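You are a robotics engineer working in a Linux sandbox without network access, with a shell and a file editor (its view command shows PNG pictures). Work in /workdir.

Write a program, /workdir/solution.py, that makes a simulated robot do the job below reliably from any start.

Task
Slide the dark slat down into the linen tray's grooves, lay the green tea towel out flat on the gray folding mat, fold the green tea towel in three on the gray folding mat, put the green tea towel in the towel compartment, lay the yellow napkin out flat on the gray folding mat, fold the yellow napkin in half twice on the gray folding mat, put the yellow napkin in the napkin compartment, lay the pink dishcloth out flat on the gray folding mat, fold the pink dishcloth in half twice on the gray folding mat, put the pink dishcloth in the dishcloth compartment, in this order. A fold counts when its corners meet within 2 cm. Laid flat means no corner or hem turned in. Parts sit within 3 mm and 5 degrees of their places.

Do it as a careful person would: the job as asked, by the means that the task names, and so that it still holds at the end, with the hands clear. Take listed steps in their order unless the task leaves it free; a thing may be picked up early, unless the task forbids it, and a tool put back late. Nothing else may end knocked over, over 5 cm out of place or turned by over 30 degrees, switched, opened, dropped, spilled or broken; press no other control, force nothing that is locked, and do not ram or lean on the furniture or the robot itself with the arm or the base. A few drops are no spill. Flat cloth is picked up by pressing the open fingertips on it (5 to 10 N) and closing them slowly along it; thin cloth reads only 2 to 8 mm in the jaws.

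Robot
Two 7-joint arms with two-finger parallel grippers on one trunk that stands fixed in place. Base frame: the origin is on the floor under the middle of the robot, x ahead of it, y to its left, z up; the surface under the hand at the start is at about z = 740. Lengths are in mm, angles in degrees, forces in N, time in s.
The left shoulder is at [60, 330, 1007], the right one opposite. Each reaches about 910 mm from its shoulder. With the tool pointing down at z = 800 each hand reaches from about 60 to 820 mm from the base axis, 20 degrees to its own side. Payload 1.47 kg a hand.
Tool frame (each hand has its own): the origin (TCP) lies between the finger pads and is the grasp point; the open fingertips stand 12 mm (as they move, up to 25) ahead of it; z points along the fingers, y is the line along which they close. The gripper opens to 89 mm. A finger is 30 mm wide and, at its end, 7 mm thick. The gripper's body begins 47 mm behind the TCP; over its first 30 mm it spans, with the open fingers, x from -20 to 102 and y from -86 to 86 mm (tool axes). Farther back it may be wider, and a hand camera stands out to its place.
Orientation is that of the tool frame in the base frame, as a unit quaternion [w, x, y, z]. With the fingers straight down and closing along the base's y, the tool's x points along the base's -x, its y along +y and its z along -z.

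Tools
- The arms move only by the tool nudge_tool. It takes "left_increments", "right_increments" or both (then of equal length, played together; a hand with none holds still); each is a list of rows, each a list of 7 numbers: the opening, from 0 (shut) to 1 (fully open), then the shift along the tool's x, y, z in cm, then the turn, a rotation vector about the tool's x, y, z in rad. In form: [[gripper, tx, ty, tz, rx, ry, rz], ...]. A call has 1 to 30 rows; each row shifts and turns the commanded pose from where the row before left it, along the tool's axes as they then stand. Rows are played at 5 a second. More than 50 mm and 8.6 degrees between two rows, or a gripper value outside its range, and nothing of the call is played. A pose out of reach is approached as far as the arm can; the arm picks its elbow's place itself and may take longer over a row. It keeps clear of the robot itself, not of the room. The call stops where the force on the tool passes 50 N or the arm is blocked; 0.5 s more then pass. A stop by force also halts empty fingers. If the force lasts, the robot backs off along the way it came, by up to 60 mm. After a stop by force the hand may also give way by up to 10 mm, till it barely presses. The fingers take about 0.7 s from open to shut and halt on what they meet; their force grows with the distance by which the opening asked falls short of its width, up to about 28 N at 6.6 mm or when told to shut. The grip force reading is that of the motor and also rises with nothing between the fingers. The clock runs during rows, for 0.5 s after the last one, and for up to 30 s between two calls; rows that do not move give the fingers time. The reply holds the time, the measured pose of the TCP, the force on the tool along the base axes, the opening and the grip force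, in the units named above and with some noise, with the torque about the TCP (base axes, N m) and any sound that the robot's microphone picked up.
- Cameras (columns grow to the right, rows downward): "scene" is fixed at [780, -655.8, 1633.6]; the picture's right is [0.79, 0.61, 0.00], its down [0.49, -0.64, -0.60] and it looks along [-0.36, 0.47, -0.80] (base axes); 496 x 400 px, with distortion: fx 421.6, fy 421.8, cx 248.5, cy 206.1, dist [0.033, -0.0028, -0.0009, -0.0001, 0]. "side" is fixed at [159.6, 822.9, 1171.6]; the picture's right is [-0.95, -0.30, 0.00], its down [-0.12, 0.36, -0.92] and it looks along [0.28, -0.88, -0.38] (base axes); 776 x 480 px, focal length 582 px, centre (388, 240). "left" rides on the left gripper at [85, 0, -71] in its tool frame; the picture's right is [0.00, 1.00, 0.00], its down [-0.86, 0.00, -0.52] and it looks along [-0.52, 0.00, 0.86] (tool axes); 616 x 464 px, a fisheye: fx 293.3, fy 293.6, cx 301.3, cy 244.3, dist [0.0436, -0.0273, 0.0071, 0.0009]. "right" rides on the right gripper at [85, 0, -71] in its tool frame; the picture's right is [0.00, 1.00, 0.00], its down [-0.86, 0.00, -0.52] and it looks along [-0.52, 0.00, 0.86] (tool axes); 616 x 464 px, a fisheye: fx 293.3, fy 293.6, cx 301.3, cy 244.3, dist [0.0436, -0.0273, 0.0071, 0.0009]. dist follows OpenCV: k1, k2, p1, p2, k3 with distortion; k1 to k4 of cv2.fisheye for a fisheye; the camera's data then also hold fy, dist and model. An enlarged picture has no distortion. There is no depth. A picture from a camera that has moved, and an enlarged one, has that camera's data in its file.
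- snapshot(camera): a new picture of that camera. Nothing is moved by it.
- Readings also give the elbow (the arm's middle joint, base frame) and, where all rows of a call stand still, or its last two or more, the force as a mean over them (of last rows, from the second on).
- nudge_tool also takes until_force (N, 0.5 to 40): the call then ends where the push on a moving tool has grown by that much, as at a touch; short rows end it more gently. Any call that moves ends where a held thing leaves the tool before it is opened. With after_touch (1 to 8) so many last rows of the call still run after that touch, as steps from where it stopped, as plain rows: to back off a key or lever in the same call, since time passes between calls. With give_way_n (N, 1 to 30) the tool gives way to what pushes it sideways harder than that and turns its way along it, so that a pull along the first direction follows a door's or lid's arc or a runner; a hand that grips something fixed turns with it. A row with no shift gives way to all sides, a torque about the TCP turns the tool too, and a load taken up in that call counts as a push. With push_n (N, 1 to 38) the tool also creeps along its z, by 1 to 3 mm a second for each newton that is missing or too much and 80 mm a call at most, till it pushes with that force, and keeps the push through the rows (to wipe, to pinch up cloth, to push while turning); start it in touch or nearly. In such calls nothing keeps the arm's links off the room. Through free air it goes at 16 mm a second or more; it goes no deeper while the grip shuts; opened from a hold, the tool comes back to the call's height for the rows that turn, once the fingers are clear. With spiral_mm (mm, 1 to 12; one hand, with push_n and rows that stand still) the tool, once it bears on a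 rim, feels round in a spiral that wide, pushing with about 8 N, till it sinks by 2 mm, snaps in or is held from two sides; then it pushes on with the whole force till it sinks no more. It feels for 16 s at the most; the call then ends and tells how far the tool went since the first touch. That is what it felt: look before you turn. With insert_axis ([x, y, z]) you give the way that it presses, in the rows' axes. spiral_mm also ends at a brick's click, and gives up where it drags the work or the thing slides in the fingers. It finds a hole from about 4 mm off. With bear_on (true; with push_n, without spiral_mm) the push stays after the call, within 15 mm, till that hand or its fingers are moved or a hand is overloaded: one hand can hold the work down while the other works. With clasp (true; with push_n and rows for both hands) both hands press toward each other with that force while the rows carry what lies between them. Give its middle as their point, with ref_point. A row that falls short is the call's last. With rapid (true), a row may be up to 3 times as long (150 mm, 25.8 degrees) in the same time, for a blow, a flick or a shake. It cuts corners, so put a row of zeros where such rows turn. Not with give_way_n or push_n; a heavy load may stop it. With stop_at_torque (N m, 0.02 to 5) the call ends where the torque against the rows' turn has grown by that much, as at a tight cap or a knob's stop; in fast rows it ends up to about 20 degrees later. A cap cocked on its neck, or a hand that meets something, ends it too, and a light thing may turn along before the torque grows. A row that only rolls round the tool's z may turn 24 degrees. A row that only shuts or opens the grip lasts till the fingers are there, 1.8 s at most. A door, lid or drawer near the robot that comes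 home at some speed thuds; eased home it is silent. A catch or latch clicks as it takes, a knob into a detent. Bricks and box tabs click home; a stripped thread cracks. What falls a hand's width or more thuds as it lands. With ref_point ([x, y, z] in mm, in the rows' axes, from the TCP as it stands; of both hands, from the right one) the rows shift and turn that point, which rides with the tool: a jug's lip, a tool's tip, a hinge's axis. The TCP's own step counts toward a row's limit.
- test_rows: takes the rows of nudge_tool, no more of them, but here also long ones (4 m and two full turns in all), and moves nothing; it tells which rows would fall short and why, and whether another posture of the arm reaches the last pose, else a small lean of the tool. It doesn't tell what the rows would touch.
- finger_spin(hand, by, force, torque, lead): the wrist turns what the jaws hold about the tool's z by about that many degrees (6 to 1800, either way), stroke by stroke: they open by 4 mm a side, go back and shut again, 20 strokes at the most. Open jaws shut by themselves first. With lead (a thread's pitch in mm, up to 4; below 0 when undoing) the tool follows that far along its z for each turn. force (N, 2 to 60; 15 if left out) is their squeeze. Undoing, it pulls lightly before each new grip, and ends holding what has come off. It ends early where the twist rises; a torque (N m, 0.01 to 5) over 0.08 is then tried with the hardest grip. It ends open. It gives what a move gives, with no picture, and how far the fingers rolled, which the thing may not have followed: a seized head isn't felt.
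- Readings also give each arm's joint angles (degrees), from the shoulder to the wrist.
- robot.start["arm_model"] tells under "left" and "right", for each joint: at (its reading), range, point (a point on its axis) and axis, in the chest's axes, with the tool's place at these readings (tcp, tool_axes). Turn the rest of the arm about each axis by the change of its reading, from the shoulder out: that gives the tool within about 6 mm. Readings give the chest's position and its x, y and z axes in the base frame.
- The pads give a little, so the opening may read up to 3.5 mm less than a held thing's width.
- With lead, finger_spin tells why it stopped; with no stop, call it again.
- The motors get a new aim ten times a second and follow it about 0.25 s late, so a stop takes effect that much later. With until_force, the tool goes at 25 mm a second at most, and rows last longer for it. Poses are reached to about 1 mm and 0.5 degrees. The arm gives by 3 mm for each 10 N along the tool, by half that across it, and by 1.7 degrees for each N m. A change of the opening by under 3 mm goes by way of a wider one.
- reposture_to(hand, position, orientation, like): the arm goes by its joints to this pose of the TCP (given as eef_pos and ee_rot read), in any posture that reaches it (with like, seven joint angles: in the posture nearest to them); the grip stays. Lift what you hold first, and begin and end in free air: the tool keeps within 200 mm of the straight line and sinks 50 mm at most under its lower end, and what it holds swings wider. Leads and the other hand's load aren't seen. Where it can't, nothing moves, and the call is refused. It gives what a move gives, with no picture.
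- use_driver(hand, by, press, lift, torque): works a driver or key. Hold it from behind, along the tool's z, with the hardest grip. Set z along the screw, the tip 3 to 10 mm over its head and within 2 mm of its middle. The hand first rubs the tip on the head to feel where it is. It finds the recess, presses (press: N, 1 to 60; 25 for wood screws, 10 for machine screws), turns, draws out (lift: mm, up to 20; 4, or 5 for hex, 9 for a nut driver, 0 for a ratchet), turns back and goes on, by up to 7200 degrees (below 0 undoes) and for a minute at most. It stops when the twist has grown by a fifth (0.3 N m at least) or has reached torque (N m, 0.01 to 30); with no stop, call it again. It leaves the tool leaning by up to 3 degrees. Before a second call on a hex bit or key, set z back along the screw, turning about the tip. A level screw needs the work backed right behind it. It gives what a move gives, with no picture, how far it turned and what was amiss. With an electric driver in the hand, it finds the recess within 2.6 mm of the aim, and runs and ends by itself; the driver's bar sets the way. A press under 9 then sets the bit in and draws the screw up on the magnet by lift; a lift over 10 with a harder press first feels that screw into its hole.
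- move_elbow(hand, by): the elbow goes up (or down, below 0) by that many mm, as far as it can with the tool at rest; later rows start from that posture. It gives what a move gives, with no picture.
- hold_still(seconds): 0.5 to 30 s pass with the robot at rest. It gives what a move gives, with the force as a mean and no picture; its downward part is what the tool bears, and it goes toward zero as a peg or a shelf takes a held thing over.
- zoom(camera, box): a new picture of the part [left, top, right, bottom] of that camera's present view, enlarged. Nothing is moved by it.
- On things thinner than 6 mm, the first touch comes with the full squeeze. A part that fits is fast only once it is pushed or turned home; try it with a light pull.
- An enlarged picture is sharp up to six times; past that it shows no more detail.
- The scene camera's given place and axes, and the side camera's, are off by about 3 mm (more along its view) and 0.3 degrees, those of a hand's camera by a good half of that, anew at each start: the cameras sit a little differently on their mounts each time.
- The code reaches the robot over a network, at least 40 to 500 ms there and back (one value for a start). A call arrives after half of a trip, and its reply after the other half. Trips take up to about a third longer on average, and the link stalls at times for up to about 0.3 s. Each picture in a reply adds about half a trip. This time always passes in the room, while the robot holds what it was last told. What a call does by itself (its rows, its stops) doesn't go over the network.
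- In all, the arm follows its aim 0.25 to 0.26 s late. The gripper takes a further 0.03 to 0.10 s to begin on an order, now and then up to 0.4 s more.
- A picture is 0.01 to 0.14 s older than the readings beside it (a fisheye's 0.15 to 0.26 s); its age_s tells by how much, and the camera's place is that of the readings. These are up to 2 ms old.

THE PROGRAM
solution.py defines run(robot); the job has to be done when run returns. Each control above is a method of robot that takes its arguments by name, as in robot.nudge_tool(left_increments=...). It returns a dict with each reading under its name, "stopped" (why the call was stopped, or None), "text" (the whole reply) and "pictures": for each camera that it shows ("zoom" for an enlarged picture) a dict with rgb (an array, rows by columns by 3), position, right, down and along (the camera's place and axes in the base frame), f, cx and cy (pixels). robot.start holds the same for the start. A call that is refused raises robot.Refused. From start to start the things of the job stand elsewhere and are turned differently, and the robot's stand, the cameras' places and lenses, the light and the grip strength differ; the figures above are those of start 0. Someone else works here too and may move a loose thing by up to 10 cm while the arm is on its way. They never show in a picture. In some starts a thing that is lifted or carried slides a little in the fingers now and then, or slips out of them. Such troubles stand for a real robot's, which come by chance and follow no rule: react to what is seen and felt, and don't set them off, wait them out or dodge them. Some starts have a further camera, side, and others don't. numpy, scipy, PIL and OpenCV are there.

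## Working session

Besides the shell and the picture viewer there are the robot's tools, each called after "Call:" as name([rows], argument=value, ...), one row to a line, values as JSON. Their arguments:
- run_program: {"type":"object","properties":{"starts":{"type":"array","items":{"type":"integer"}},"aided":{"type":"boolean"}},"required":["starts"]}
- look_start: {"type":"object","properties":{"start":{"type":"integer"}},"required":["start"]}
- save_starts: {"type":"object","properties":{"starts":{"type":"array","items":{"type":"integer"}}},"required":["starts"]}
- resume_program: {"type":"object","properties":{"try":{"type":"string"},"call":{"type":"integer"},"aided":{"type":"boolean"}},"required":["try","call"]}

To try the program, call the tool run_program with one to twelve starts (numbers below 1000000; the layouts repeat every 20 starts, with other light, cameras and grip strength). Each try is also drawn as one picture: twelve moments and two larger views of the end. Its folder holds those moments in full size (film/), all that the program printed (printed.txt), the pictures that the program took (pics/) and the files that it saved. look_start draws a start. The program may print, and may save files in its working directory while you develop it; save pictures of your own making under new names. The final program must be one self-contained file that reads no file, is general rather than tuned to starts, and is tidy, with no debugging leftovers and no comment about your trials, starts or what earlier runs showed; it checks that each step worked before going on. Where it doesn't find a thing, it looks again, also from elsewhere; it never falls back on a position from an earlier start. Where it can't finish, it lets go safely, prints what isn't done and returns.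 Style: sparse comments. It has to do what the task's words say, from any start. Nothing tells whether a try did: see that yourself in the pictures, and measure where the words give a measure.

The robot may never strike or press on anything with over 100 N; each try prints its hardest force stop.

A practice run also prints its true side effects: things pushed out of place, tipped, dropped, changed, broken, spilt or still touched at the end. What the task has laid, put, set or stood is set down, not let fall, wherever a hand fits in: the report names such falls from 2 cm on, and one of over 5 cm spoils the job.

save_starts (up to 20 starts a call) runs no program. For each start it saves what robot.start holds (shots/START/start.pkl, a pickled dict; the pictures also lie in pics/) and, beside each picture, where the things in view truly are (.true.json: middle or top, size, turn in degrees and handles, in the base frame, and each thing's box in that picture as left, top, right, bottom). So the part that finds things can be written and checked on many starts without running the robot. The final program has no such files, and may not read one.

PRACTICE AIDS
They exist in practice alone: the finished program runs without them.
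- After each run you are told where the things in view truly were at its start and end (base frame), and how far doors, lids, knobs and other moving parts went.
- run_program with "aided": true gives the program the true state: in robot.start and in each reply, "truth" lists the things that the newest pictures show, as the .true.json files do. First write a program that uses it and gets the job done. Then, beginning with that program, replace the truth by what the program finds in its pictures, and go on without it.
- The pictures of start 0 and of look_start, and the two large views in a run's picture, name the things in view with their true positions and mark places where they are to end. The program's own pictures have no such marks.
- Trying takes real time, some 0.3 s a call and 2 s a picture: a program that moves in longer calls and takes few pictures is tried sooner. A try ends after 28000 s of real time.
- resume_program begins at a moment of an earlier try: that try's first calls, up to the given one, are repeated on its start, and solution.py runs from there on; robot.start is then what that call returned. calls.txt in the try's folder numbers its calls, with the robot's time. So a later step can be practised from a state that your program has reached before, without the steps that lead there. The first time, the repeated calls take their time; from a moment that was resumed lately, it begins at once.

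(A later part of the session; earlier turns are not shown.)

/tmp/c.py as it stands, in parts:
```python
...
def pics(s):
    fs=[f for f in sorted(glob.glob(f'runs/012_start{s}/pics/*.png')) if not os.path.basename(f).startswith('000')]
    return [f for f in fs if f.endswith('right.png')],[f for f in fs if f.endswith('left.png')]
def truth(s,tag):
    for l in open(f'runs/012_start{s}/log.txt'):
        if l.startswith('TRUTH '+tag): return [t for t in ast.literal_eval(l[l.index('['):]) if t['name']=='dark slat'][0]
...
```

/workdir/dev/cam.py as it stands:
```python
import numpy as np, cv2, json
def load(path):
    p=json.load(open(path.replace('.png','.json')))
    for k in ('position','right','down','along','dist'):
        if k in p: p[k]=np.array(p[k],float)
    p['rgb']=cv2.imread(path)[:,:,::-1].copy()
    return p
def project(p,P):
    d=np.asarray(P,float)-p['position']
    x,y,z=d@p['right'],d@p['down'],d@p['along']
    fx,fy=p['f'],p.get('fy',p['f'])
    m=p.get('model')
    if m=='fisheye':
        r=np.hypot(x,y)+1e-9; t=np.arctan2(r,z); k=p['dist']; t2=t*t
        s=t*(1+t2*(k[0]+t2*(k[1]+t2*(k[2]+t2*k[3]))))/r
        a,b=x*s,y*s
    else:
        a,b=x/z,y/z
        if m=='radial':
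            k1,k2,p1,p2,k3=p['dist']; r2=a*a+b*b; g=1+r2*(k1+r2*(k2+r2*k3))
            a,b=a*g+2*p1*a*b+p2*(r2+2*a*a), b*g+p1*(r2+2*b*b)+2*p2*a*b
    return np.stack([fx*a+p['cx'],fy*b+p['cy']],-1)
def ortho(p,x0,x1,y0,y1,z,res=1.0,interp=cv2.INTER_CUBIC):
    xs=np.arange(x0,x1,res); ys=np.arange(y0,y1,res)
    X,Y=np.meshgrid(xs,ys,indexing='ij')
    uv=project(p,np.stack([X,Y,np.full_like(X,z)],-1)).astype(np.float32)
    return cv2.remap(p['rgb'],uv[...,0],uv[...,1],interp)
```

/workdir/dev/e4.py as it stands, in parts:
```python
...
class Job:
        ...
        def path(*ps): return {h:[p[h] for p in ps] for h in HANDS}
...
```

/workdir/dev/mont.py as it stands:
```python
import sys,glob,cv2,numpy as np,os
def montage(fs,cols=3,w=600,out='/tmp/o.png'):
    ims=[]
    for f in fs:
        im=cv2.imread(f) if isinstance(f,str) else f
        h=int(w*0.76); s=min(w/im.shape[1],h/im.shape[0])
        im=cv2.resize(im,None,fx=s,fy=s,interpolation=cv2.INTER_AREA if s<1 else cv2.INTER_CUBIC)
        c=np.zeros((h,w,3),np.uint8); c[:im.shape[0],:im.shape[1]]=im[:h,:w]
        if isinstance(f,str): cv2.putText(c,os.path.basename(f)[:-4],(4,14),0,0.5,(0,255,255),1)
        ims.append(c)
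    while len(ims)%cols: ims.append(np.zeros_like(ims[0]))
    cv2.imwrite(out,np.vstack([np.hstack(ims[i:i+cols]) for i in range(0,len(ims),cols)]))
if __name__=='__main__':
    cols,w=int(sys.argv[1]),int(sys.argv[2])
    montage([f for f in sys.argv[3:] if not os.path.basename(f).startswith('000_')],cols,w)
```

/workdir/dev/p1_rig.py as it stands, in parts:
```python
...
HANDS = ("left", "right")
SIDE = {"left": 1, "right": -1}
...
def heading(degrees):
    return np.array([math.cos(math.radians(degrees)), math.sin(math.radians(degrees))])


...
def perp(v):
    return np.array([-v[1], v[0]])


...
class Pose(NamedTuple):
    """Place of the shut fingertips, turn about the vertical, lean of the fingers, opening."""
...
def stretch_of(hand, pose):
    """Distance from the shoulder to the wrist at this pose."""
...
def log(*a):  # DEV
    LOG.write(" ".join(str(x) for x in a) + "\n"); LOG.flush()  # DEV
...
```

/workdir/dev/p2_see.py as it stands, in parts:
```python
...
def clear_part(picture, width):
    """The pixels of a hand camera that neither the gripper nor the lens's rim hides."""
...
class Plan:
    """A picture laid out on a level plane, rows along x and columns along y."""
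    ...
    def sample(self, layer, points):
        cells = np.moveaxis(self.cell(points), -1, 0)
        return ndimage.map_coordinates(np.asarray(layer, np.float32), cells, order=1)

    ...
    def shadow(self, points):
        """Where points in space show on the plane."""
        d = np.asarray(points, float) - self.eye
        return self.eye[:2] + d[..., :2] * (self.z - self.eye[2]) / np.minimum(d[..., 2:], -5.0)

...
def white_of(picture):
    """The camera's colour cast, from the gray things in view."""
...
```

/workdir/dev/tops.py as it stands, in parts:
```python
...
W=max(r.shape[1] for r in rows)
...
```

View /tmp/o2.png

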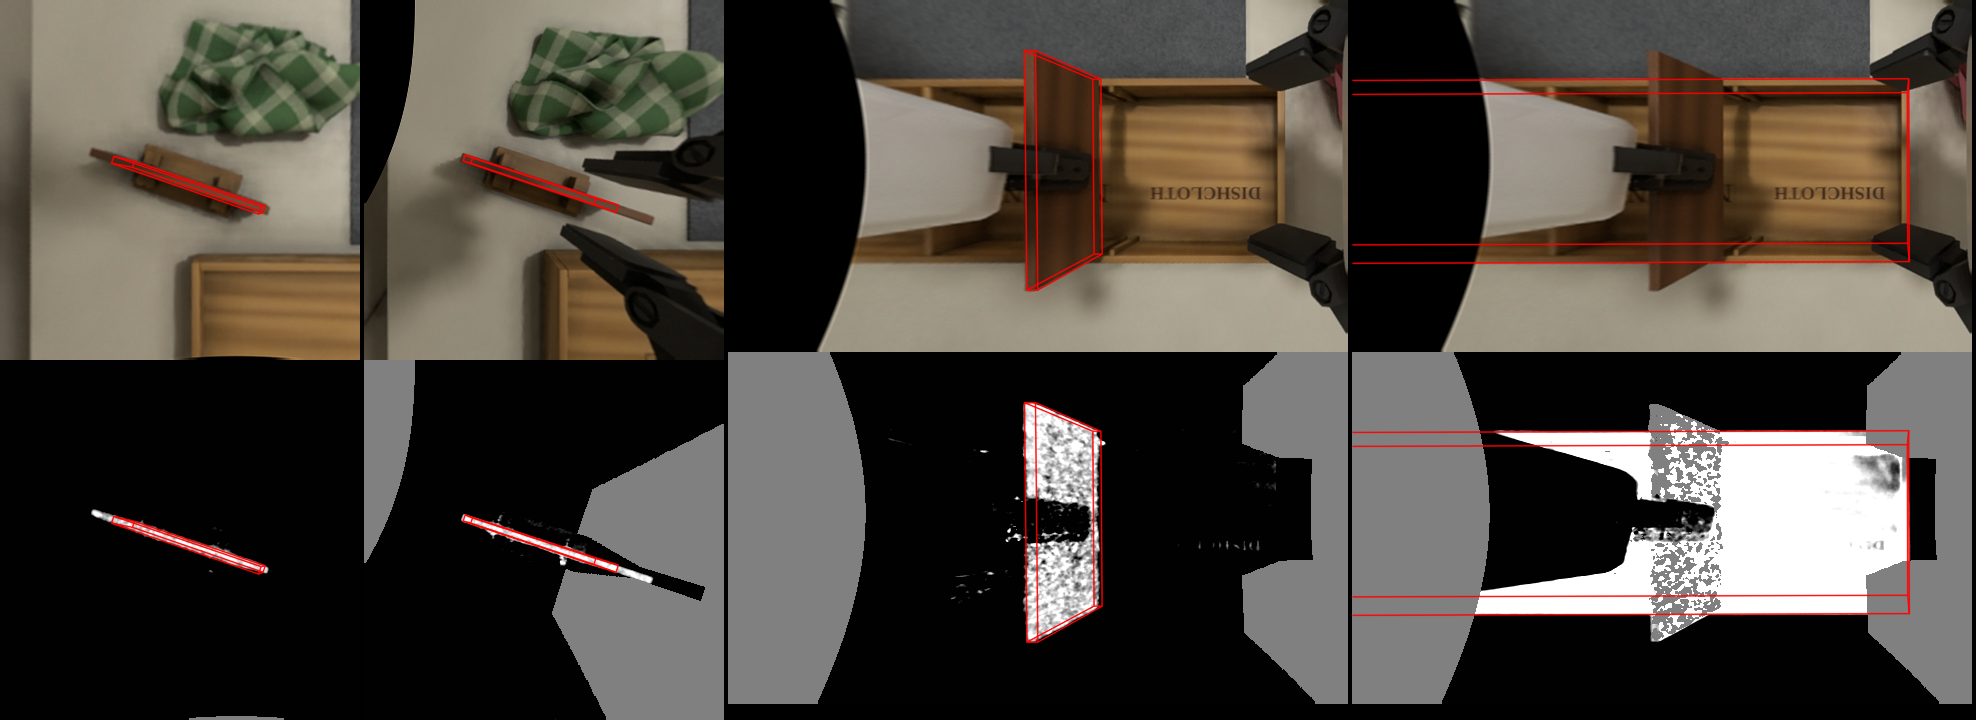

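```bash
cd /workdir; cat > /tmp/c2.py <<'EOF'
exec(open('/tmp/c.py').read().split('for s in [5]')[0])
for s in (0,1,2,4,5,6,7,8,9,10,11):
    R,L=pics(s); W={'r':white_of(load(R[0])),'l':white_of(load(L[0]))}
    def plan(f,box,z,res,w): p=load(f); return Plan(p,clear_part(p,w),W['r' if 'right' in f else 'l'],box,z,res)
    S=plan(L[1],(480,830,-330,290),790,1.,89); T=truth(s,'survey right'); c=T['centre']
    Q=plan(R[1],(c[0]-180,c[0]+180,c[1]-180,c[1]+180),770,1.,30)
    def st(p,pts): q=p.shadow(np.array(pts,float)); return '%.2f %.2f %3d'%tuple(np.median(p.sample(l,q)) for l in (p.red,p.blue,p.light))
    u=heading(T['yaw']+90); n=perp(u)
    print(s,'face',st(S,[[x,43,z] for x in (580,600,620,690,710) for z in (800,810,825)]),'| top',st(Q,[[*(c[:2]+u*k),798] for k in range(-70,0,5)]),'| stand',st(Q,[[*(c[:2]+u*k+n*j),748] for k in range(-25,0,5) for j in (-17,17)]),'| floor',st(S,[[x,y,746] for x in (600,620,690,710) for y in (80,100,150)]),'| wall',st(S,[[x,y,765] for x in (564,740) for y in (70,80,100,150)]),'| table',st(S,[[790,y,740] for y in (70,80,100,150)]))
EOF
python3 /tmp/c2.py; cat dev/tops.py; python3 dev/tops.py 012 200 0 3 6 2 5 8 11
```

```text
0 face 0.48 -0.56  35 | top 0.35 -0.39  31 | stand 0.27 -0.36  62 | floor 0.28 -0.48 105 | wall 0.40 -0.68  49 | table 0.05 -0.11 164
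1 face 0.48 -0.55  39 | top 0.29 -0.25  63 | stand 0.22 -0.27  99 | floor 0.28 -0.47 116 | wall 0.38 -0.66  57 | table 0.05 -0.12 182
2 face 0.47 -0.56  37 | top 0.36 -0.35  37 | stand 0.27 -0.37  63 | floor 0.29 -0.48 100 | wall 0.39 -0.68  47 | table 0.05 -0.11 152
4 face 0.46 -0.53  39 | top 0.36 -0.37  37 | stand 0.25 -0.32  73 | floor 0.28 -0.47 115 | wall 0.38 -0.64  54 | table 0.05 -0.12 178
5 face 0.47 -0.57  37 | top 0.27 -0.31  59 | stand 0.31 -0.47  53 | floor 0.29 -0.48 107 | wall 0.39 -0.71  49 | table 0.05 -0.12 164
6 face 0.48 -0.57  31 | top 0.28 -0.23  57 | stand 0.23 -0.29  83 | floor 0.29 -0.48 100 | wall 0.40 -0.66  47 | table 0.05 -0.12 155
7 face 0.46 -0.54  38 | top 0.35 -0.34  32 | stand 0.27 -0.38  57 | floor 0.28 -0.47 108 | wall 0.37 -0.66  51 | table 0.04 -0.11 170
8 face 0.47 -0.53  43 | top 0.37 -0.36  38 | stand 0.27 -0.34  71 | floor 0.28 -0.49 113 | wall 0.38 -0.65  54 | table 0.05 -0.11 174
9 face 0.44 -0.53  42 | top 0.34 -0.33  36 | stand 0.23 -0.29  70 | floor 0.27 -0.47 124 | wall 0.37 -0.65  57 | table 0.04 -0.11 191
10 face 0.47 -0.55  34 | top 0.37 -0.36  33 | stand 0.24 -0.32  66 | floor 0.29 -0.48  95 | wall 0.39 -0.67  45 | table 0.05 -0.12 150
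11 face 0.45 -0.53  44 | top 0.36 -0.35  32 | stand 0.28 -0.39  57 | floor 0.26 -0.46 125 | wall 0.39 -0.68  58 | table 0.05 -0.11 189
import sys,glob,cv2,numpy as np
# usage: tops.py run width starts...
run,w=sys.argv[1],int(sys.argv[2]); rows=[]
for s in sys.argv[3:]:
    fs=sorted(glob.glob(f'/workdir/runs/{run}_start{s}/top*.png'))
    ims=[cv2.imread(f) for f in fs]; ims=[cv2.resize(i[10:400],(w,int(w*390/680)),interpolation=cv2.INTER_AREA) for i in ims]
    if ims: cv2.putText(ims[0],s,(5,ims[0].shape[0]-8),0,0.7,(0,0,255),2); rows+=[np.hstack(ims[k:k+1900//w]) for k in range(0,len(ims),1900//w)]
W=max(r.shape[1] for r in rows)
cv2.imwrite('/tmp/o.png',np.vstack([np.pad(r,((0,2),(0,W-r.shape[1]),(0,0))) for r in rows]))
```

View /tmp/o.png

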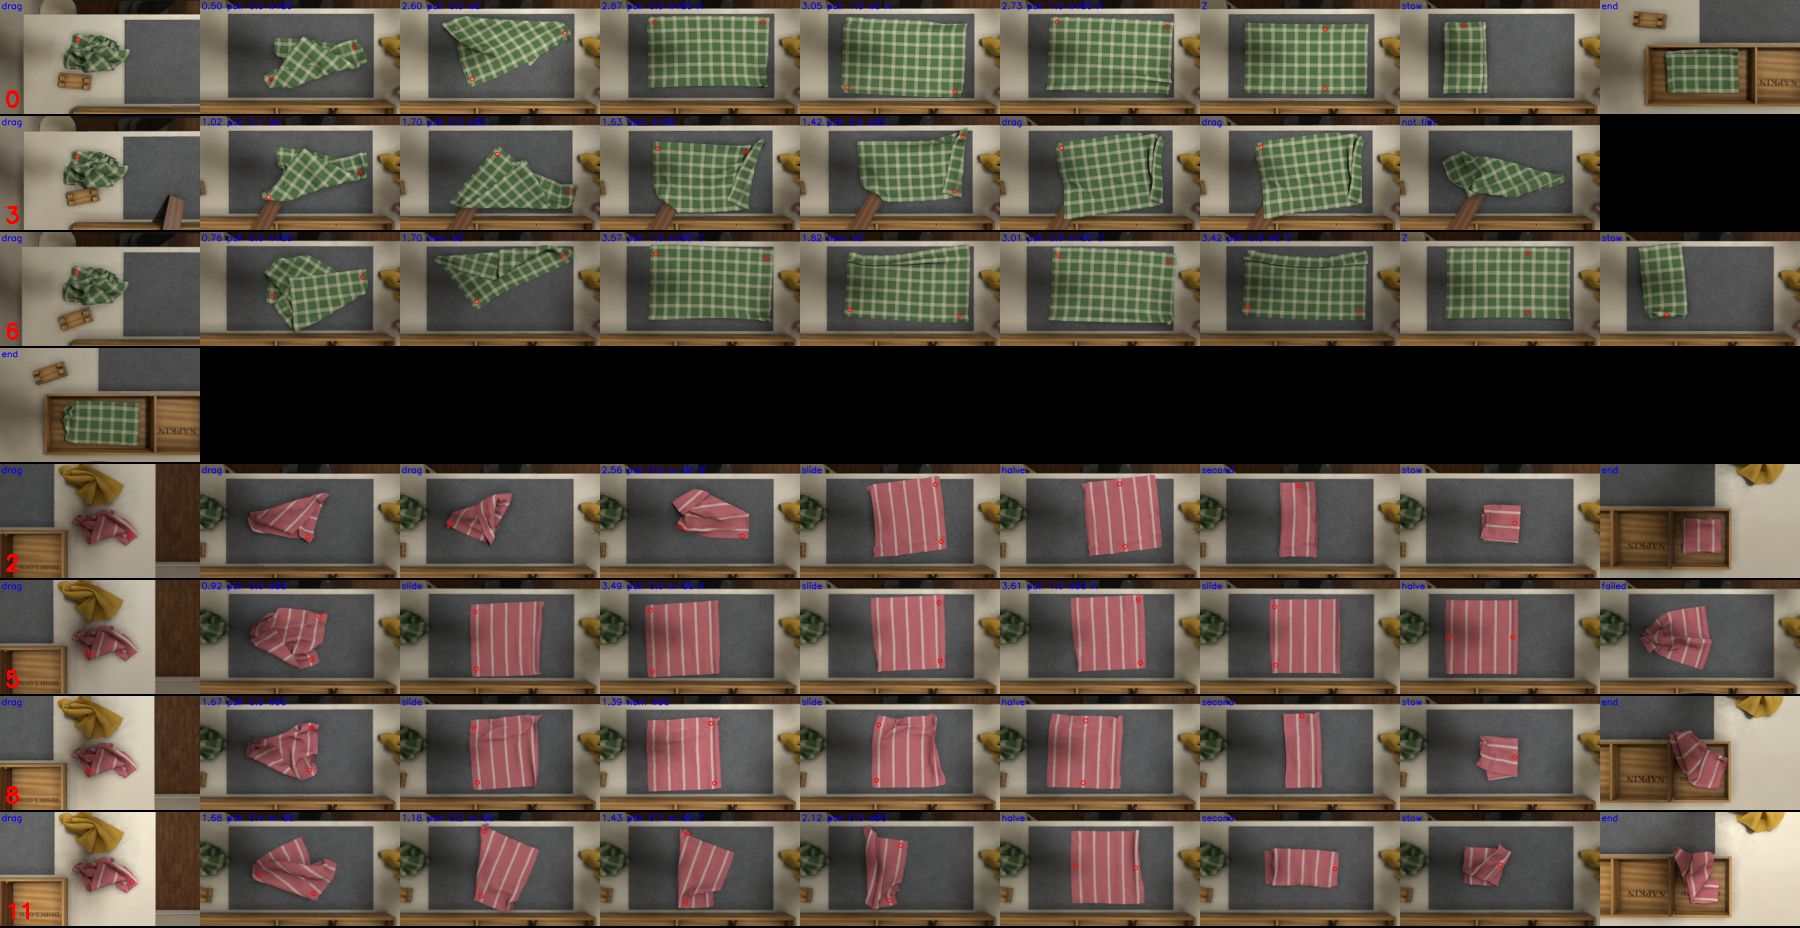

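```bash
cd /workdir; for s in 0 6 2 5 8 11; do echo "== $s"; grep -E "^(LOOK|PINCH|STRETCH|FLAT|SETBACK|EMPTY)" runs/012_start$s/log.txt | sed -E "s/ \[\(\[.*//; s/(True|False) quad//; s/'//g" | cut -c1-100 | tail -n 13; done; ls runs | sed 's/_start.*//' | uniq -c | tr '\n' ' '
```

```text
== 0
PINCH [(left, 2.4), (right, 3.6)]
STRETCH 384 True 2.2 2.6
LOOK 4 green area 109011.0  [266. 416. 254. 418.] misfit 9.2 [409. -59.]
PINCH [(left, 3.6), (right, 4.0)]
STRETCH 376 True 1.6 2.5
LOOK 5 green area 107114.0  [257. 419. 252. 419.] misfit 6.2 [400. -37.]
PINCH [(left, 3.1), (right, 3.8)]
STRETCH 379 True 2.0 2.3
LOOK 6 green area 102175.0  [243. 418. 243. 417.] misfit 4.9 [412. -51.]
PINCH [(left, 2.6), (right, 6.3)]
LOOK 7 green area 35379.0  [245. 150. 247. 134.] misfit 5.1 [ 408. -190.]
PINCH [(right, 7.9)]
LOOK 8 green area 35627.0  [243. 139. 240. 154.] misfit 4.8 [ 645. -306.]
== 6
PINCH [(left, 3.2), (right, 2.8)]
STRETCH 374 True 2.8 2.8
LOOK 5 green area 105895.0  [259. 416. 245. 422.] misfit 9.2 [394. -28.]
PINCH [(left, 4.0), (right, 3.0)]
STRETCH 378 True 2.8 3.0
LOOK 6 green area 93593.0  [218. 420. 221. 412.] misfit 19.6 [400. -55.]
PINCH [(left, 2.9), (right, 2.8)]
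STRETCH 386 True 2.9 2.8
LOOK 7 green area 103353.0  [243. 421. 245. 420.] misfit 6.9 [384. -43.]
PINCH [(left, 7.0), (right, 2.8)]
LOOK 8 green area 37195.0  [150. 244. 147. 257.] misfit 12.0 [ 379. -196.]
PINCH [(right, 4.0)]
LOOK 9 green area 35705.0  [140. 247. 144. 257.] misfit 20.4 [ 656. -309.]
== 2
PINCH [(right, 2.5)]
LOOK 3 pink area 32959.0  [173. 277. 100. 257.] misfit 40.5 [390. -31.]
PINCH [(left, 7.1), (right, 2.4)]
STRETCH 211 True 2.0 2.4
LOOK 4 pink area 63200.0  [242. 256. 251. 252.] misfit 11.1 [392. -42.]
LOOK 5 pink area 65141.0  [254. 256. 256. 252.] misfit 5.2 [386.   6.]
FLAT 4 112
PINCH [(left, 7.9), (right, 6.3)]
LOOK 6 pink area 33103.0  [255. 132. 264. 120.] misfit 5.9 [400. -75.]
PINCH [(right, 8.4)]
LOOK 7 pink area 17582.0  [131. 131. 130. 136.] misfit 7.8 [413. -68.]
PINCH [(left, 7.4)]
LOOK 8 pink area 15611.0  [131. 115. 128. 123.] misfit 6.7 [646. 137.]
== 5
PINCH [(left, 5.4), (right, 2.3)]
STRETCH 220 True 1.9 2.3
LOOK 4 pink area 63897.0  [259. 256. 238. 255.] misfit 6.4 [393. -40.]
SETBACK stopped in row 6 (left hand): the force on the tool passed its limit at 50 N (the readings a
LOOK 5 pink area 64053.0  [258. 257. 239. 257.] misfit 6.6 [393. -39.]
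PINCH [(left, 2.6), (right, 2.1)]
STRETCH 217 True 2.6 2.1
LOOK 6 pink area 62649.0  [244. 256. 240. 257.] misfit 4.4 [403. -54.]
LOOK 7 pink area 65060.0  [254. 257. 250. 256.] misfit 4.4 [ 406. -133.]
FLAT 6 133
PINCH [(left, 6.5), (right, 2.5)]
SETBACK stopped in row 3 (left hand): the held thing left the tool; the commanded pose is now the me
LOOK 8 pink area 37561.0  [159. 270. 232. 163.] misfit 27.1 [ 394. -143.]
== 8
LOOK 3 pink area 63112.0  [249. 246. 255. 251.] misfit 6.9 [ 411. -127.]
FLAT 2 61
PINCH [(left, 2.4), (right, 8.1)]
STRETCH 210 True 2.6 3.3
LOOK 4 pink area 56860.0  [198. 245. 258. 251.] misfit 15.5 [403. -52.]
LOOK 5 pink area 64463.0  [252. 254. 251. 255.] misfit 8.5 [ 402. -122.]
FLAT 4 93
PINCH [(left, 3.3), (right, 9.6)]
LOOK 6 pink area 33451.0  [128. 258. 127. 260.] misfit 4.4 [397. -60.]
PINCH [(right, 2.8)]
LOOK 7 pink area 19057.0  [157. 137. 133. 134.] misfit 31.1 [421. -75.]
PINCH [(left, 8.1)]
LOOK 8 pink area 25101.0  [112. 257. 145. 199.] misfit 44.9 [616. 115.]
== 11
LOOK 3 pink area 38611.0  [288. 125. 176. 221.] misfit 20.9 [429. -69.]
PINCH [(left, 2.8), (right, 2.5)]
STRETCH 255 True 2.2 2.5
LOOK 4 pink area 32325.0  [188. 301.  97. 181.] misfit 29.2 [ 421. -127.]
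PINCH [(left, 2.3), (right, 9.8)]
STRETCH 216 True 2.3 9.5
LOOK 5 pink area 61709.0  [229. 250. 256. 256.] misfit 8.6 [400. -50.]
PINCH [(left, 7.4), (right, 4.3)]
LOOK 6 pink area 32678.0  [130. 248. 129. 258.] misfit 11.6 [401. -65.]
PINCH [(right, 1.8)]
LOOK 7 pink area 19278.0  [129. 117. 146. 171.] misfit 15.5 [ 396. -125.]
PINCH [(left, 2.4)]
LOOK 8 pink area 20607.0  [141. 216.  98. 158.] misfit 18.9 [624. 123.]
      1 002       1 003       3 004      12 005      12 006       1 007       1 008       1 009      12 010      12 011      12 012 
```

```bash
cd /workdir; fs=""; for s in 2 8 11; do fs="$fs $(ls runs/012_start$s/pics/*zoom.png | tail -n 5 | tr '\n' ' ')"; done; for s in 0 6; do fs="$fs $(ls runs/012_start$s/pics/*zoom.png | tail -n 2 | tr '\n' ' ')"; done; python3 dev/mont.py 5 330 $fs
```

```text
(no output)
```

View /tmp/o.png

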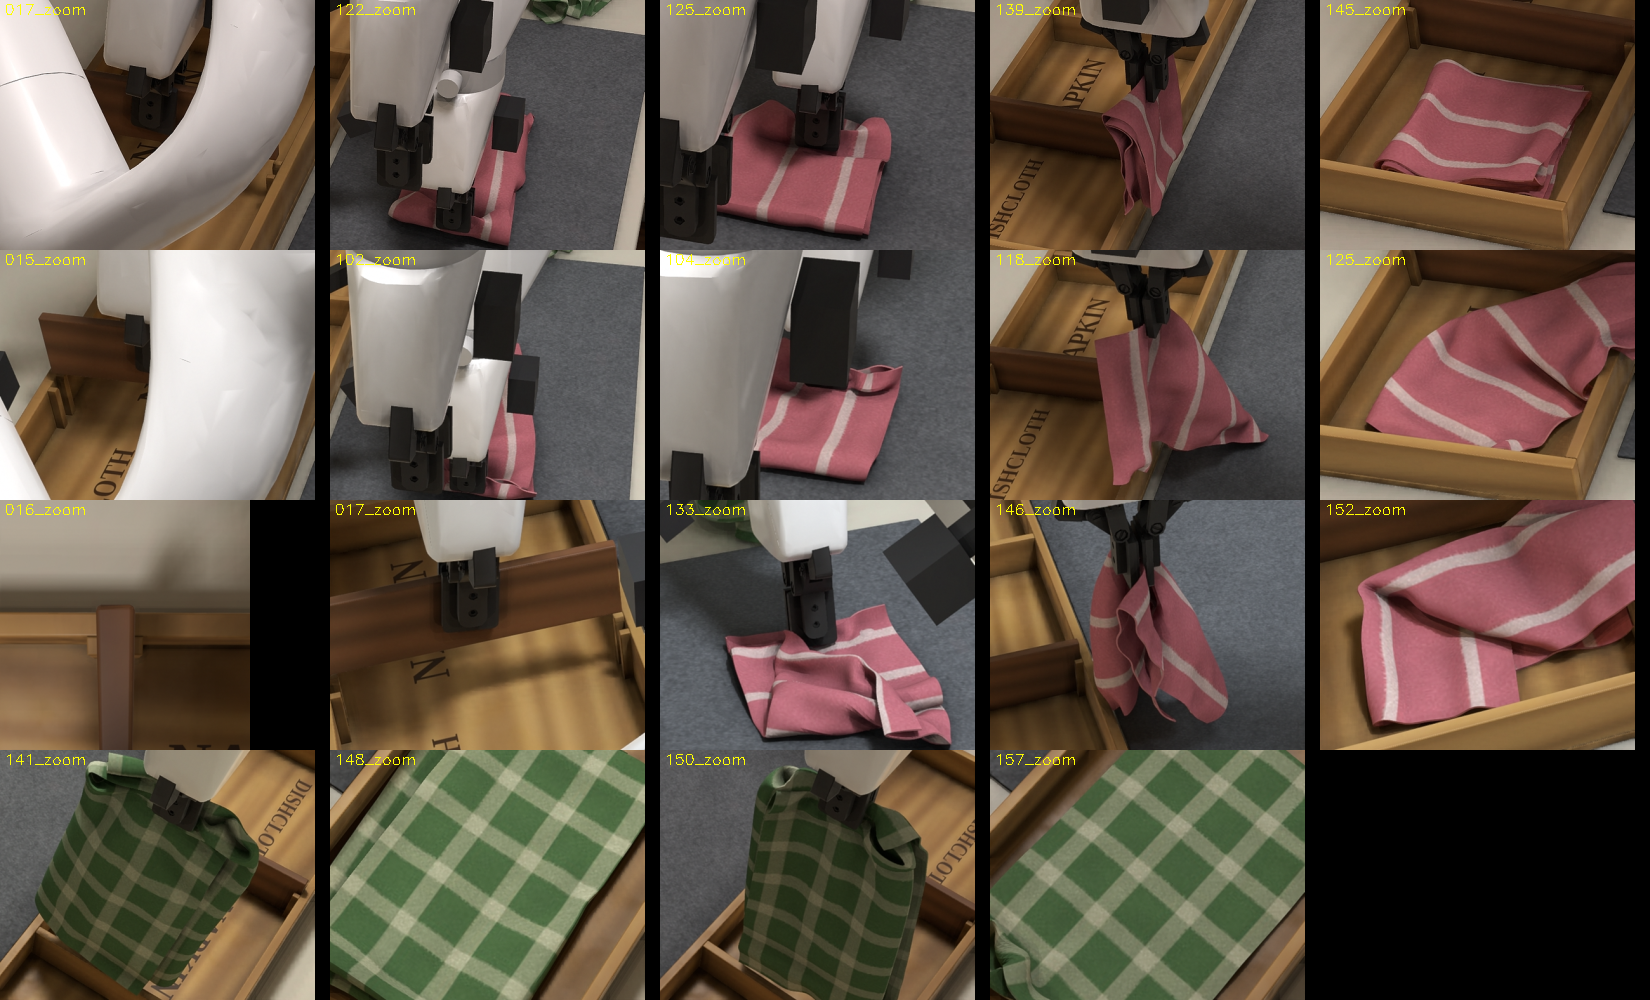

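```bash
cd /workdir; for f in e4 e5 e7; do echo "=== $f"; sed -n '/^def run/,$p' dev/$f.py | cut -c1-260; done; sed -n '/def second/,/def zfold/p' dev/e7.py | cut -c1-220
```

```text
=== e4
def run(robot):
    j=Job(robot)
    x=[t for t in robot.start['truth'] if t['name']=='dark slat'][0]['centre'][:2]
    idx=[[469,-489],[500,-452],[499,-445],[469,-459],[481,-468],[477,-496],[486,-482],[476,-466],[491,-445],[457,-454],[485,-435],[491,-431]].index(x)
    name,h,xy=[('green','right',(380,-400)),('yellow','left',(400,300)),('pink','left',(520,340))][idx%3]
    if idx==2: probe(j)
    j.first(name,h,xy,idx//3)
    for k in range(3):
        try: j.two(name)
        except Setback as e:
            log('SETBACK',e); print(e)
            j.rig.move({h:[p.but(w=40),p.but(w=40,z=max(p.z,900))] for h,p in j.rig.aim.items()})
    j.look(name); j.save([])
=== e5
def run(robot):
    x=[t for t in robot.start['truth'] if t['name']=='dark slat'][0]['centre'][:2]
    idx=[[469,-489],[500,-452],[499,-445],[469,-459],[481,-468],[477,-496],[486,-482],[476,-466],[491,-445],[457,-454],[485,-435],[491,-431]].index(x)
    G,Y,K=('green','right',(380,-400)),('yellow','left',(400,300)),('pink','left',(520,340))
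    (name,h,xy),w,lean,classic=[(G,30,0,0),(Y,30,0,0),(K,30,0,0),(G,22,20,0),(Y,22,20,0),(K,22,20,0),(G,30,20,0),(Y,30,20,1),(K,30,20,0),(Y,22,0,1),(Y,16,0,0),(Y,22,0,0)][idx]
    j=Job(robot,dict(w=w,lean=lean))
    if idx==11: probe(j)
    sh=j.flatten(name,h,xy)
    if not sh: return
    try:
        if name=='green':
            j.zfold(name,sh,90 if idx==3 else -90)
            j.stow(name,j.look(name),0 if idx else 180,-90,3)
        else:
            if classic: j.classic(name,sh,0)
            else: j.halve(name,sh,0,2,1)
            j.halve(name,j.look(name),-90,1,2)
            j.stow(name,j.look(name),-90,0,4)
    except Setback as e:
        j.recover(e); j.look(name); j.save([],'failed')
=== e7
def run(robot):
    x=[t for t in robot.start['truth'] if t['name']=='dark slat'][0]['centre'][:2]
    idx=[[469,-489],[500,-452],[499,-445],[469,-459],[481,-468],[477,-496],[486,-482],[476,-466],[491,-445],[457,-454],[485,-435],[491,-431]].index(x)
    G,Y,K=('green','right',(380,-400)),('yellow','left',(400,300)),('pink','left',(520,340))
    (name,h,xy),lean,classic,o,so=[(G,0,0,0,36),(Y,0,0,36,36),(K,0,0,36,44),(G,20,0,0,44),(Y,20,1,36,44),(K,20,1,26,36),(G,20,0,0,30),(Y,20,1,24,30),(K,20,0,28,30),(Y,0,0,28,44),(Y,20,0,36,36),(K,0,1,34,40)][idx]
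    j=Job(robot,dict(lean=lean,classic=classic,o=o,so=so))
    sh=j.flatten(name,h,xy)
    if not sh: return
    try:
        if name=='green':
            j.zfold(name,sh,-90)
            j.stow(name,j.look(name),0 if idx else 180,-90,3)
        else:
            j.halve(name,sh,0 if classic else -90)
            side=j.second(name,j.look(name),90 if classic else 180)
            j.stow(name,j.look(name),side,0,4)
    except Setback as e:
        j.recover(e); j.look(name); j.save([],'failed')
    def second(s,name,sh,side):
        at,f,length,c=s.edge(sh,side); o=s.var['o']; w=o+6; h='right'; rig=s.rig
        g=f if s.var['classic'] else heading(-90)
        hold=Hold.single(h,at-f*(o-w/2),bearing(f),MATC,bearing(g)); s.save(hold.spots.values(),'second')
        s.pinch(hold.grips(w,3.5),2,-f)
        P=lambda q,z,l=0:hold.poses(q,MAT_Z+z,bearing(g),lean=l*g)
        if s.var['classic']:
            a=rig.aim[h].xy; b=(c[2]+c[3])/2+f*o*0.8; R=dist(a,b)/2
            rig.go(track(*[P((a+b)/2+f*R*math.cos(t),9+0.85*R*math.sin(t),15*t/3.14) for t in np.linspace(0.4,math.pi,8)]))
            s.scene(b,760,42)
            s.sweep([h],bearing(-f),4,far=o+10)
        else:
            hang=length-o; T=MATC+g*length/4; a=T-g*(hang-3); b=T-g*o; R=dist(a,b)/2
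            rig.go(hold.poses(hold.centre-f*hang*.7,MAT_Z+hang*.8,hold.way))
            rig.go(P(T+g*60,hang+20),rest=1); s.held([h])
            rig.go(track(P(T-g*35,hang-35),P(a+g*25,35),P(a,22)),step=[35,40,20]); s.scene(MATC,760,60)
            rig.go(track(*[P((a+b)/2-g*R*math.cos(t),9+13*(1-t/3.14)+1.0*R*math.sin(t)) for t in np.linspace(0.4,math.pi,8)]))
            s.scene(b,760,42)
            s.spread([h],bearing(g),o+4,3)
        return bearing(-g) if not s.var['classic'] else bearing(f)
    def zfold(s,name,sh,way):
```

```bash
cd /workdir; python3 - <<'EOF'
import glob,cv2,numpy as np
rows=[]
for run in ('005','006','010','011'):
  for d in sorted(glob.glob(f'runs/{run}_start*')):
    fs=sorted(glob.glob(d+'/top*.png')); L=open(d+'/log.txt').read() if glob.glob(d+'/log.txt') else ''
    if run in('010','011') and 'FLAT' in L or run=='006':
        ims=[cv2.resize(cv2.imread(f)[10:400],(230,132),interpolation=cv2.INTER_AREA) for f in fs[-4:]]
        if len(ims)==4: cv2.putText(ims[0],d[5:],(5,125),0,0.5,(0,0,255),1); rows.append(np.hstack(ims))
print(len(rows))
rows+=[rows[0]*0]*(len(rows)%2)
cv2.imwrite('/tmp/o.png',np.vstack([np.hstack(rows[i:i+2]) for i in range(0,len(rows),2)]))
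EOF
```

```text
11
```

View /tmp/o.png

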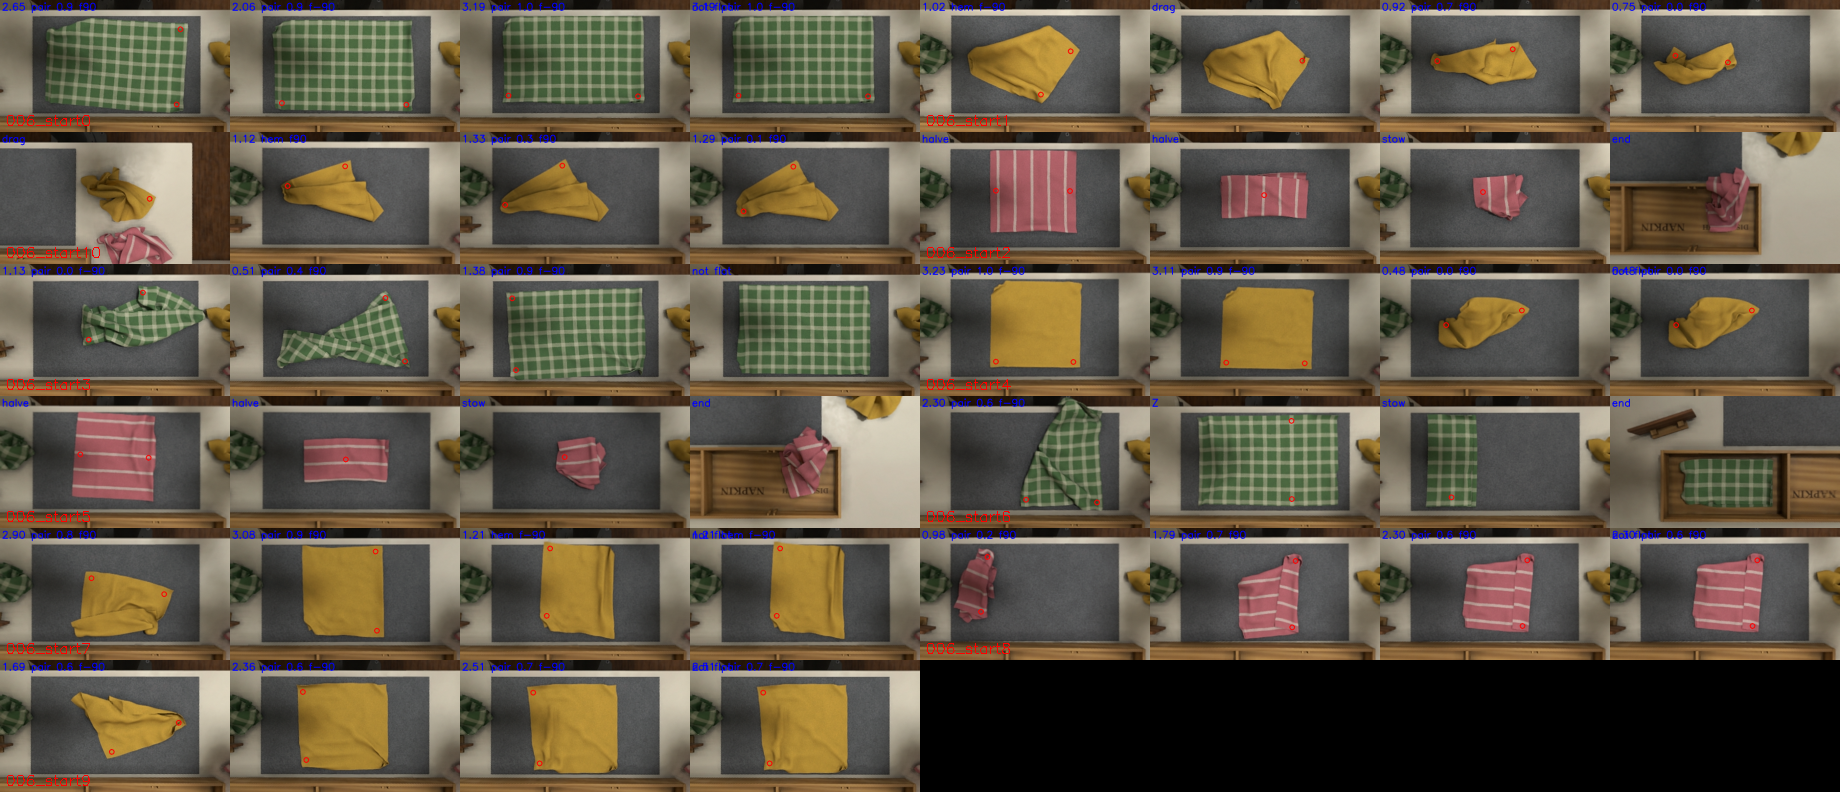

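```bash
cd /workdir; for f in runs/01[012]_start*/log.txt; do grep -B2 "passed its limit" $f | grep -v "^SETBACK" | grep -v "^--" | grep -E "STOP|PRESS" | cut -c1-330 | sed "s|^|${f:5:12} |"; done | cut -c1-345 | head -24; cat > /tmp/c3.py <<'EOF'
exec(open('/workdir/dev/lib.py').read())
w=[]
for s in range(12):
    fs=[f for f in sorted(glob.glob(f'runs/012_start{s}/pics/*.png')) if not os.path.basename(f).startswith('000')]
    for c in ('left','right'): w.append(np.log(white_of(load([f for f in fs if f.endswith(c+'.png')][0])))[[0,2]])
print(np.min(w,0),np.max(w,0),np.std(w,0))
for l in (0,4,8,12): print(l,[round(stretch_of(h,Pose(652,39,762,180*SIDE[h],l,0))) for h in HANDS])
EOF
python3 /tmp/c3.py
```

```text
011_start0/l PRESS left F 6.6 M -0.01 leanerr 0.24
011_start0/l PRESS right F 6.1 M -0.10 leanerr 0.00
011_start0/l   132.6 n6 l [326, 37, 742, 268, 0, 0, 0] err [2.5, -0.6, 3.6, -0.1] F [-0.3, 0.3, 1.1] w 3.0 q [-7, 15, 52, 143, -26, 29, 154] | r [304, -231, 740, -93, 0, 0, 0] err [0.6, 0.9, 6.0, 0.0] F [-0.1, 1.4, 1.6] w 3.0 q [73, -22, -62, 168, -42, 29, -36] STOP stopped in row 6 (right hand): the force on the tool passed its limit at 50 
011_start11/   120.2 n5 l [319, 19, 833, 146, 0, 0, 44] err [29.6, 58.6, 16.2, 16.0] F [1.6, 2.4, -2.8] w 44.9 q [13, -10, 25, 143, 13, 47, 11] | r [469, 8, 833, -169, 0, 0, 44] err [-10.8, -23.0, -2.3, 0.7] F [3.1, -5.3, -1.2] w 43.4 q [-18, 26, 60, 119, -28, 49, 46] STOP stopped in row 5 (left hand): the force on the tool passed its limit 
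011_start3/l PRESS left F 3.9 M 0.02 leanerr 0.23
011_start3/l PRESS right F 9.6 M -0.01 leanerr 0.23
011_start3/l   60.1 n6 l [499, -213, 741, 181, 0, 0, 0] err [0.6, -0.3, 3.9, -0.2] F [-0.1, 0.2, 1.3] w 9.9 q [47, 61, 9, 56, -9, 63, 56] | r [285, -214, 743, -183, 0, 0, 0] err [0.6, -0.3, 2.1, -0.2] F [-0.6, 0.4, 6.4] w 9.7 q [27, -15, 1, 173, 0, 22, 31] STOP stopped in row 6 (right hand): the force on the tool passed its limit at 50 N (th
011_start3/l PRESS left F 3.4 M -0.01 leanerr 0.11
011_start3/l PRESS right F 5.8 M -0.02 leanerr -0.00
011_start3/l   73.7 n6 l [501, -211, 741, 181, 0, 0, 0] err [0.6, -3.3, 4.0, -0.2] F [-0.3, 0.0, 0.7] w 2.4 q [46, 61, 9, 56, -9, 62, 55] | r [283, -213, 742, -184, 0, 0, 0] err [2.0, 0.6, 3.7, -0.2] F [0.6, 0.0, 1.7] w 10.0 q [25, -15, 3, 172, 2, 22, 30] STOP stopped in row 6 (right hand): the force on the tool passed its limit at 50 N (the
011_start3/l PRESS left F 3.4 M -0.04 leanerr -0.16
011_start3/l PRESS right F 5.9 M -0.07 leanerr -0.16
011_start3/l   113.6 n6 l [308, 103, 741, 280, 0, 0, 0] err [-0.0, -1.2, 4.1, 0.1] F [0.2, -0.2, 1.1] w 3.5 q [6, 0, 37, 156, 0, 23, 142] | r [305, -255, 742, -81, 0, 0, 0] err [1.6, 1.8, 2.8, -0.2] F [-0.4, -0.2, 2.7] w 2.4 q [36, -14, -23, 171, -14, 23, -72] STOP stopped in row 6 (right hand): the force on the tool passed its limit at 50 N
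011_start3/l PRESS left F 4.9 M -0.06 leanerr 0.17
011_start3/l PRESS right F 4.2 M -0.03 leanerr 0.03
011_start3/l   125.3 n6 l [513, -225, 743, 178, 4, 0, 0] err [0.6, -2.1, 4.2, 0.3] F [-0.2, 0.1, 1.3] w 5.5 q [48, 63, 7, 52, -11, 62, 55] | r [305, -261, 742, -170, 0, 0, 0] err [2.2, 0.4, 3.6, -0.1] F [-0.3, 0.1, 2.3] w 2.7 q [12, -14, 4, 172, 2, 23, 4] STOP stopped in row 6 (right hand): the force on the tool passed its limit at 50 N (the
011_start6/l PRESS left F 13.5 M -0.25 leanerr -0.16
011_start6/l PRESS right F 2.6 M -0.06 leanerr 0.24
011_start6/l   76.0 n6 l [293, 106, 744, 269, 0, 0, 0] err [1.6, -2.7, 1.1, -0.3] F [0.4, -0.6, 0.2] w 3.0 q [-11, -2, 56, 158, 5, 23, 128] | r [291, -274, 741, -88, 0, 0, 0] err [-2.4, -0.1, 4.7, 0.2] F [-0.7, -0.1, 1.6] w 3.0 q [46, -23, -44, 174, -36, 28, -55] STOP stopped in row 6 (right hand): the force on the tool passed its limit at 5
011_start6/l PRESS left F 16.9 M -0.32 leanerr -0.32
011_start6/l PRESS right F 10.2 M -0.20 leanerr 0.09
011_start6/l   88.1 n6 l [299, 102, 745, 269, 0, 0, 0] err [-0.5, -0.4, -0.1, -0.2] F [-0.5, 0.4, 0.8] w 2.8 q [-8, -2, 53, 158, 3, 23, 131] | r [294, -276, 743, -86, 0, 0, 0] err [2.2, 1.2, 2.0, -0.2] F [-0.6, 0.0, 0.1] w 2.3 q [42, -20, -39, 173, -30, 26, -60] STOP stopped in row 6 (right hand): the force on the tool passed its limit at 50
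011_start6/l   116.4 n6 l [520, 119, 742, 270, 0, 0, 44] err [2.9, -2.2, 31.7, 0.0] F [0.1, 0.2, 0.9] w 44.0 q [12, 22, 13, 119, -8, 39, 121] | r [518, -252, 742, -95, 0, 0, 44] err [-3.7, -0.1, 24.6, 0.1] F [0.4, 0.1, -2.9] w 43.8 q [25, 16, -15, 130, 6, 36, -80] STOP stopped in row 3 (left hand): the force on the tool passed its limit at 5
012_start5/l   125.4 n6 l [288, 62, 743, 181, 0, 0, 8] err [-0.7, -0.8, 2.5, -0.0] F [-6.5, 6.0, 25.6] w 8.2 q [0, 4, 49, 153, -7, 24, 56] | r [487, 67, 743, -179, 0, 0, 8] err [1.7, 1.6, 2.6, -0.1] F [-0.8, 0.1, 3.2] w 7.6 q [14, 43, 35, 99, -31, 48, 61] STOP stopped in row 6 (left hand): the force on the tool passed its limit at 50 N (the 
[-0.04 -0.03] [0.06 0.06] [0.03 0.02]
0 [584, 622]
4 [567, 606]
8 [551, 591]
12 [535, 576]
```

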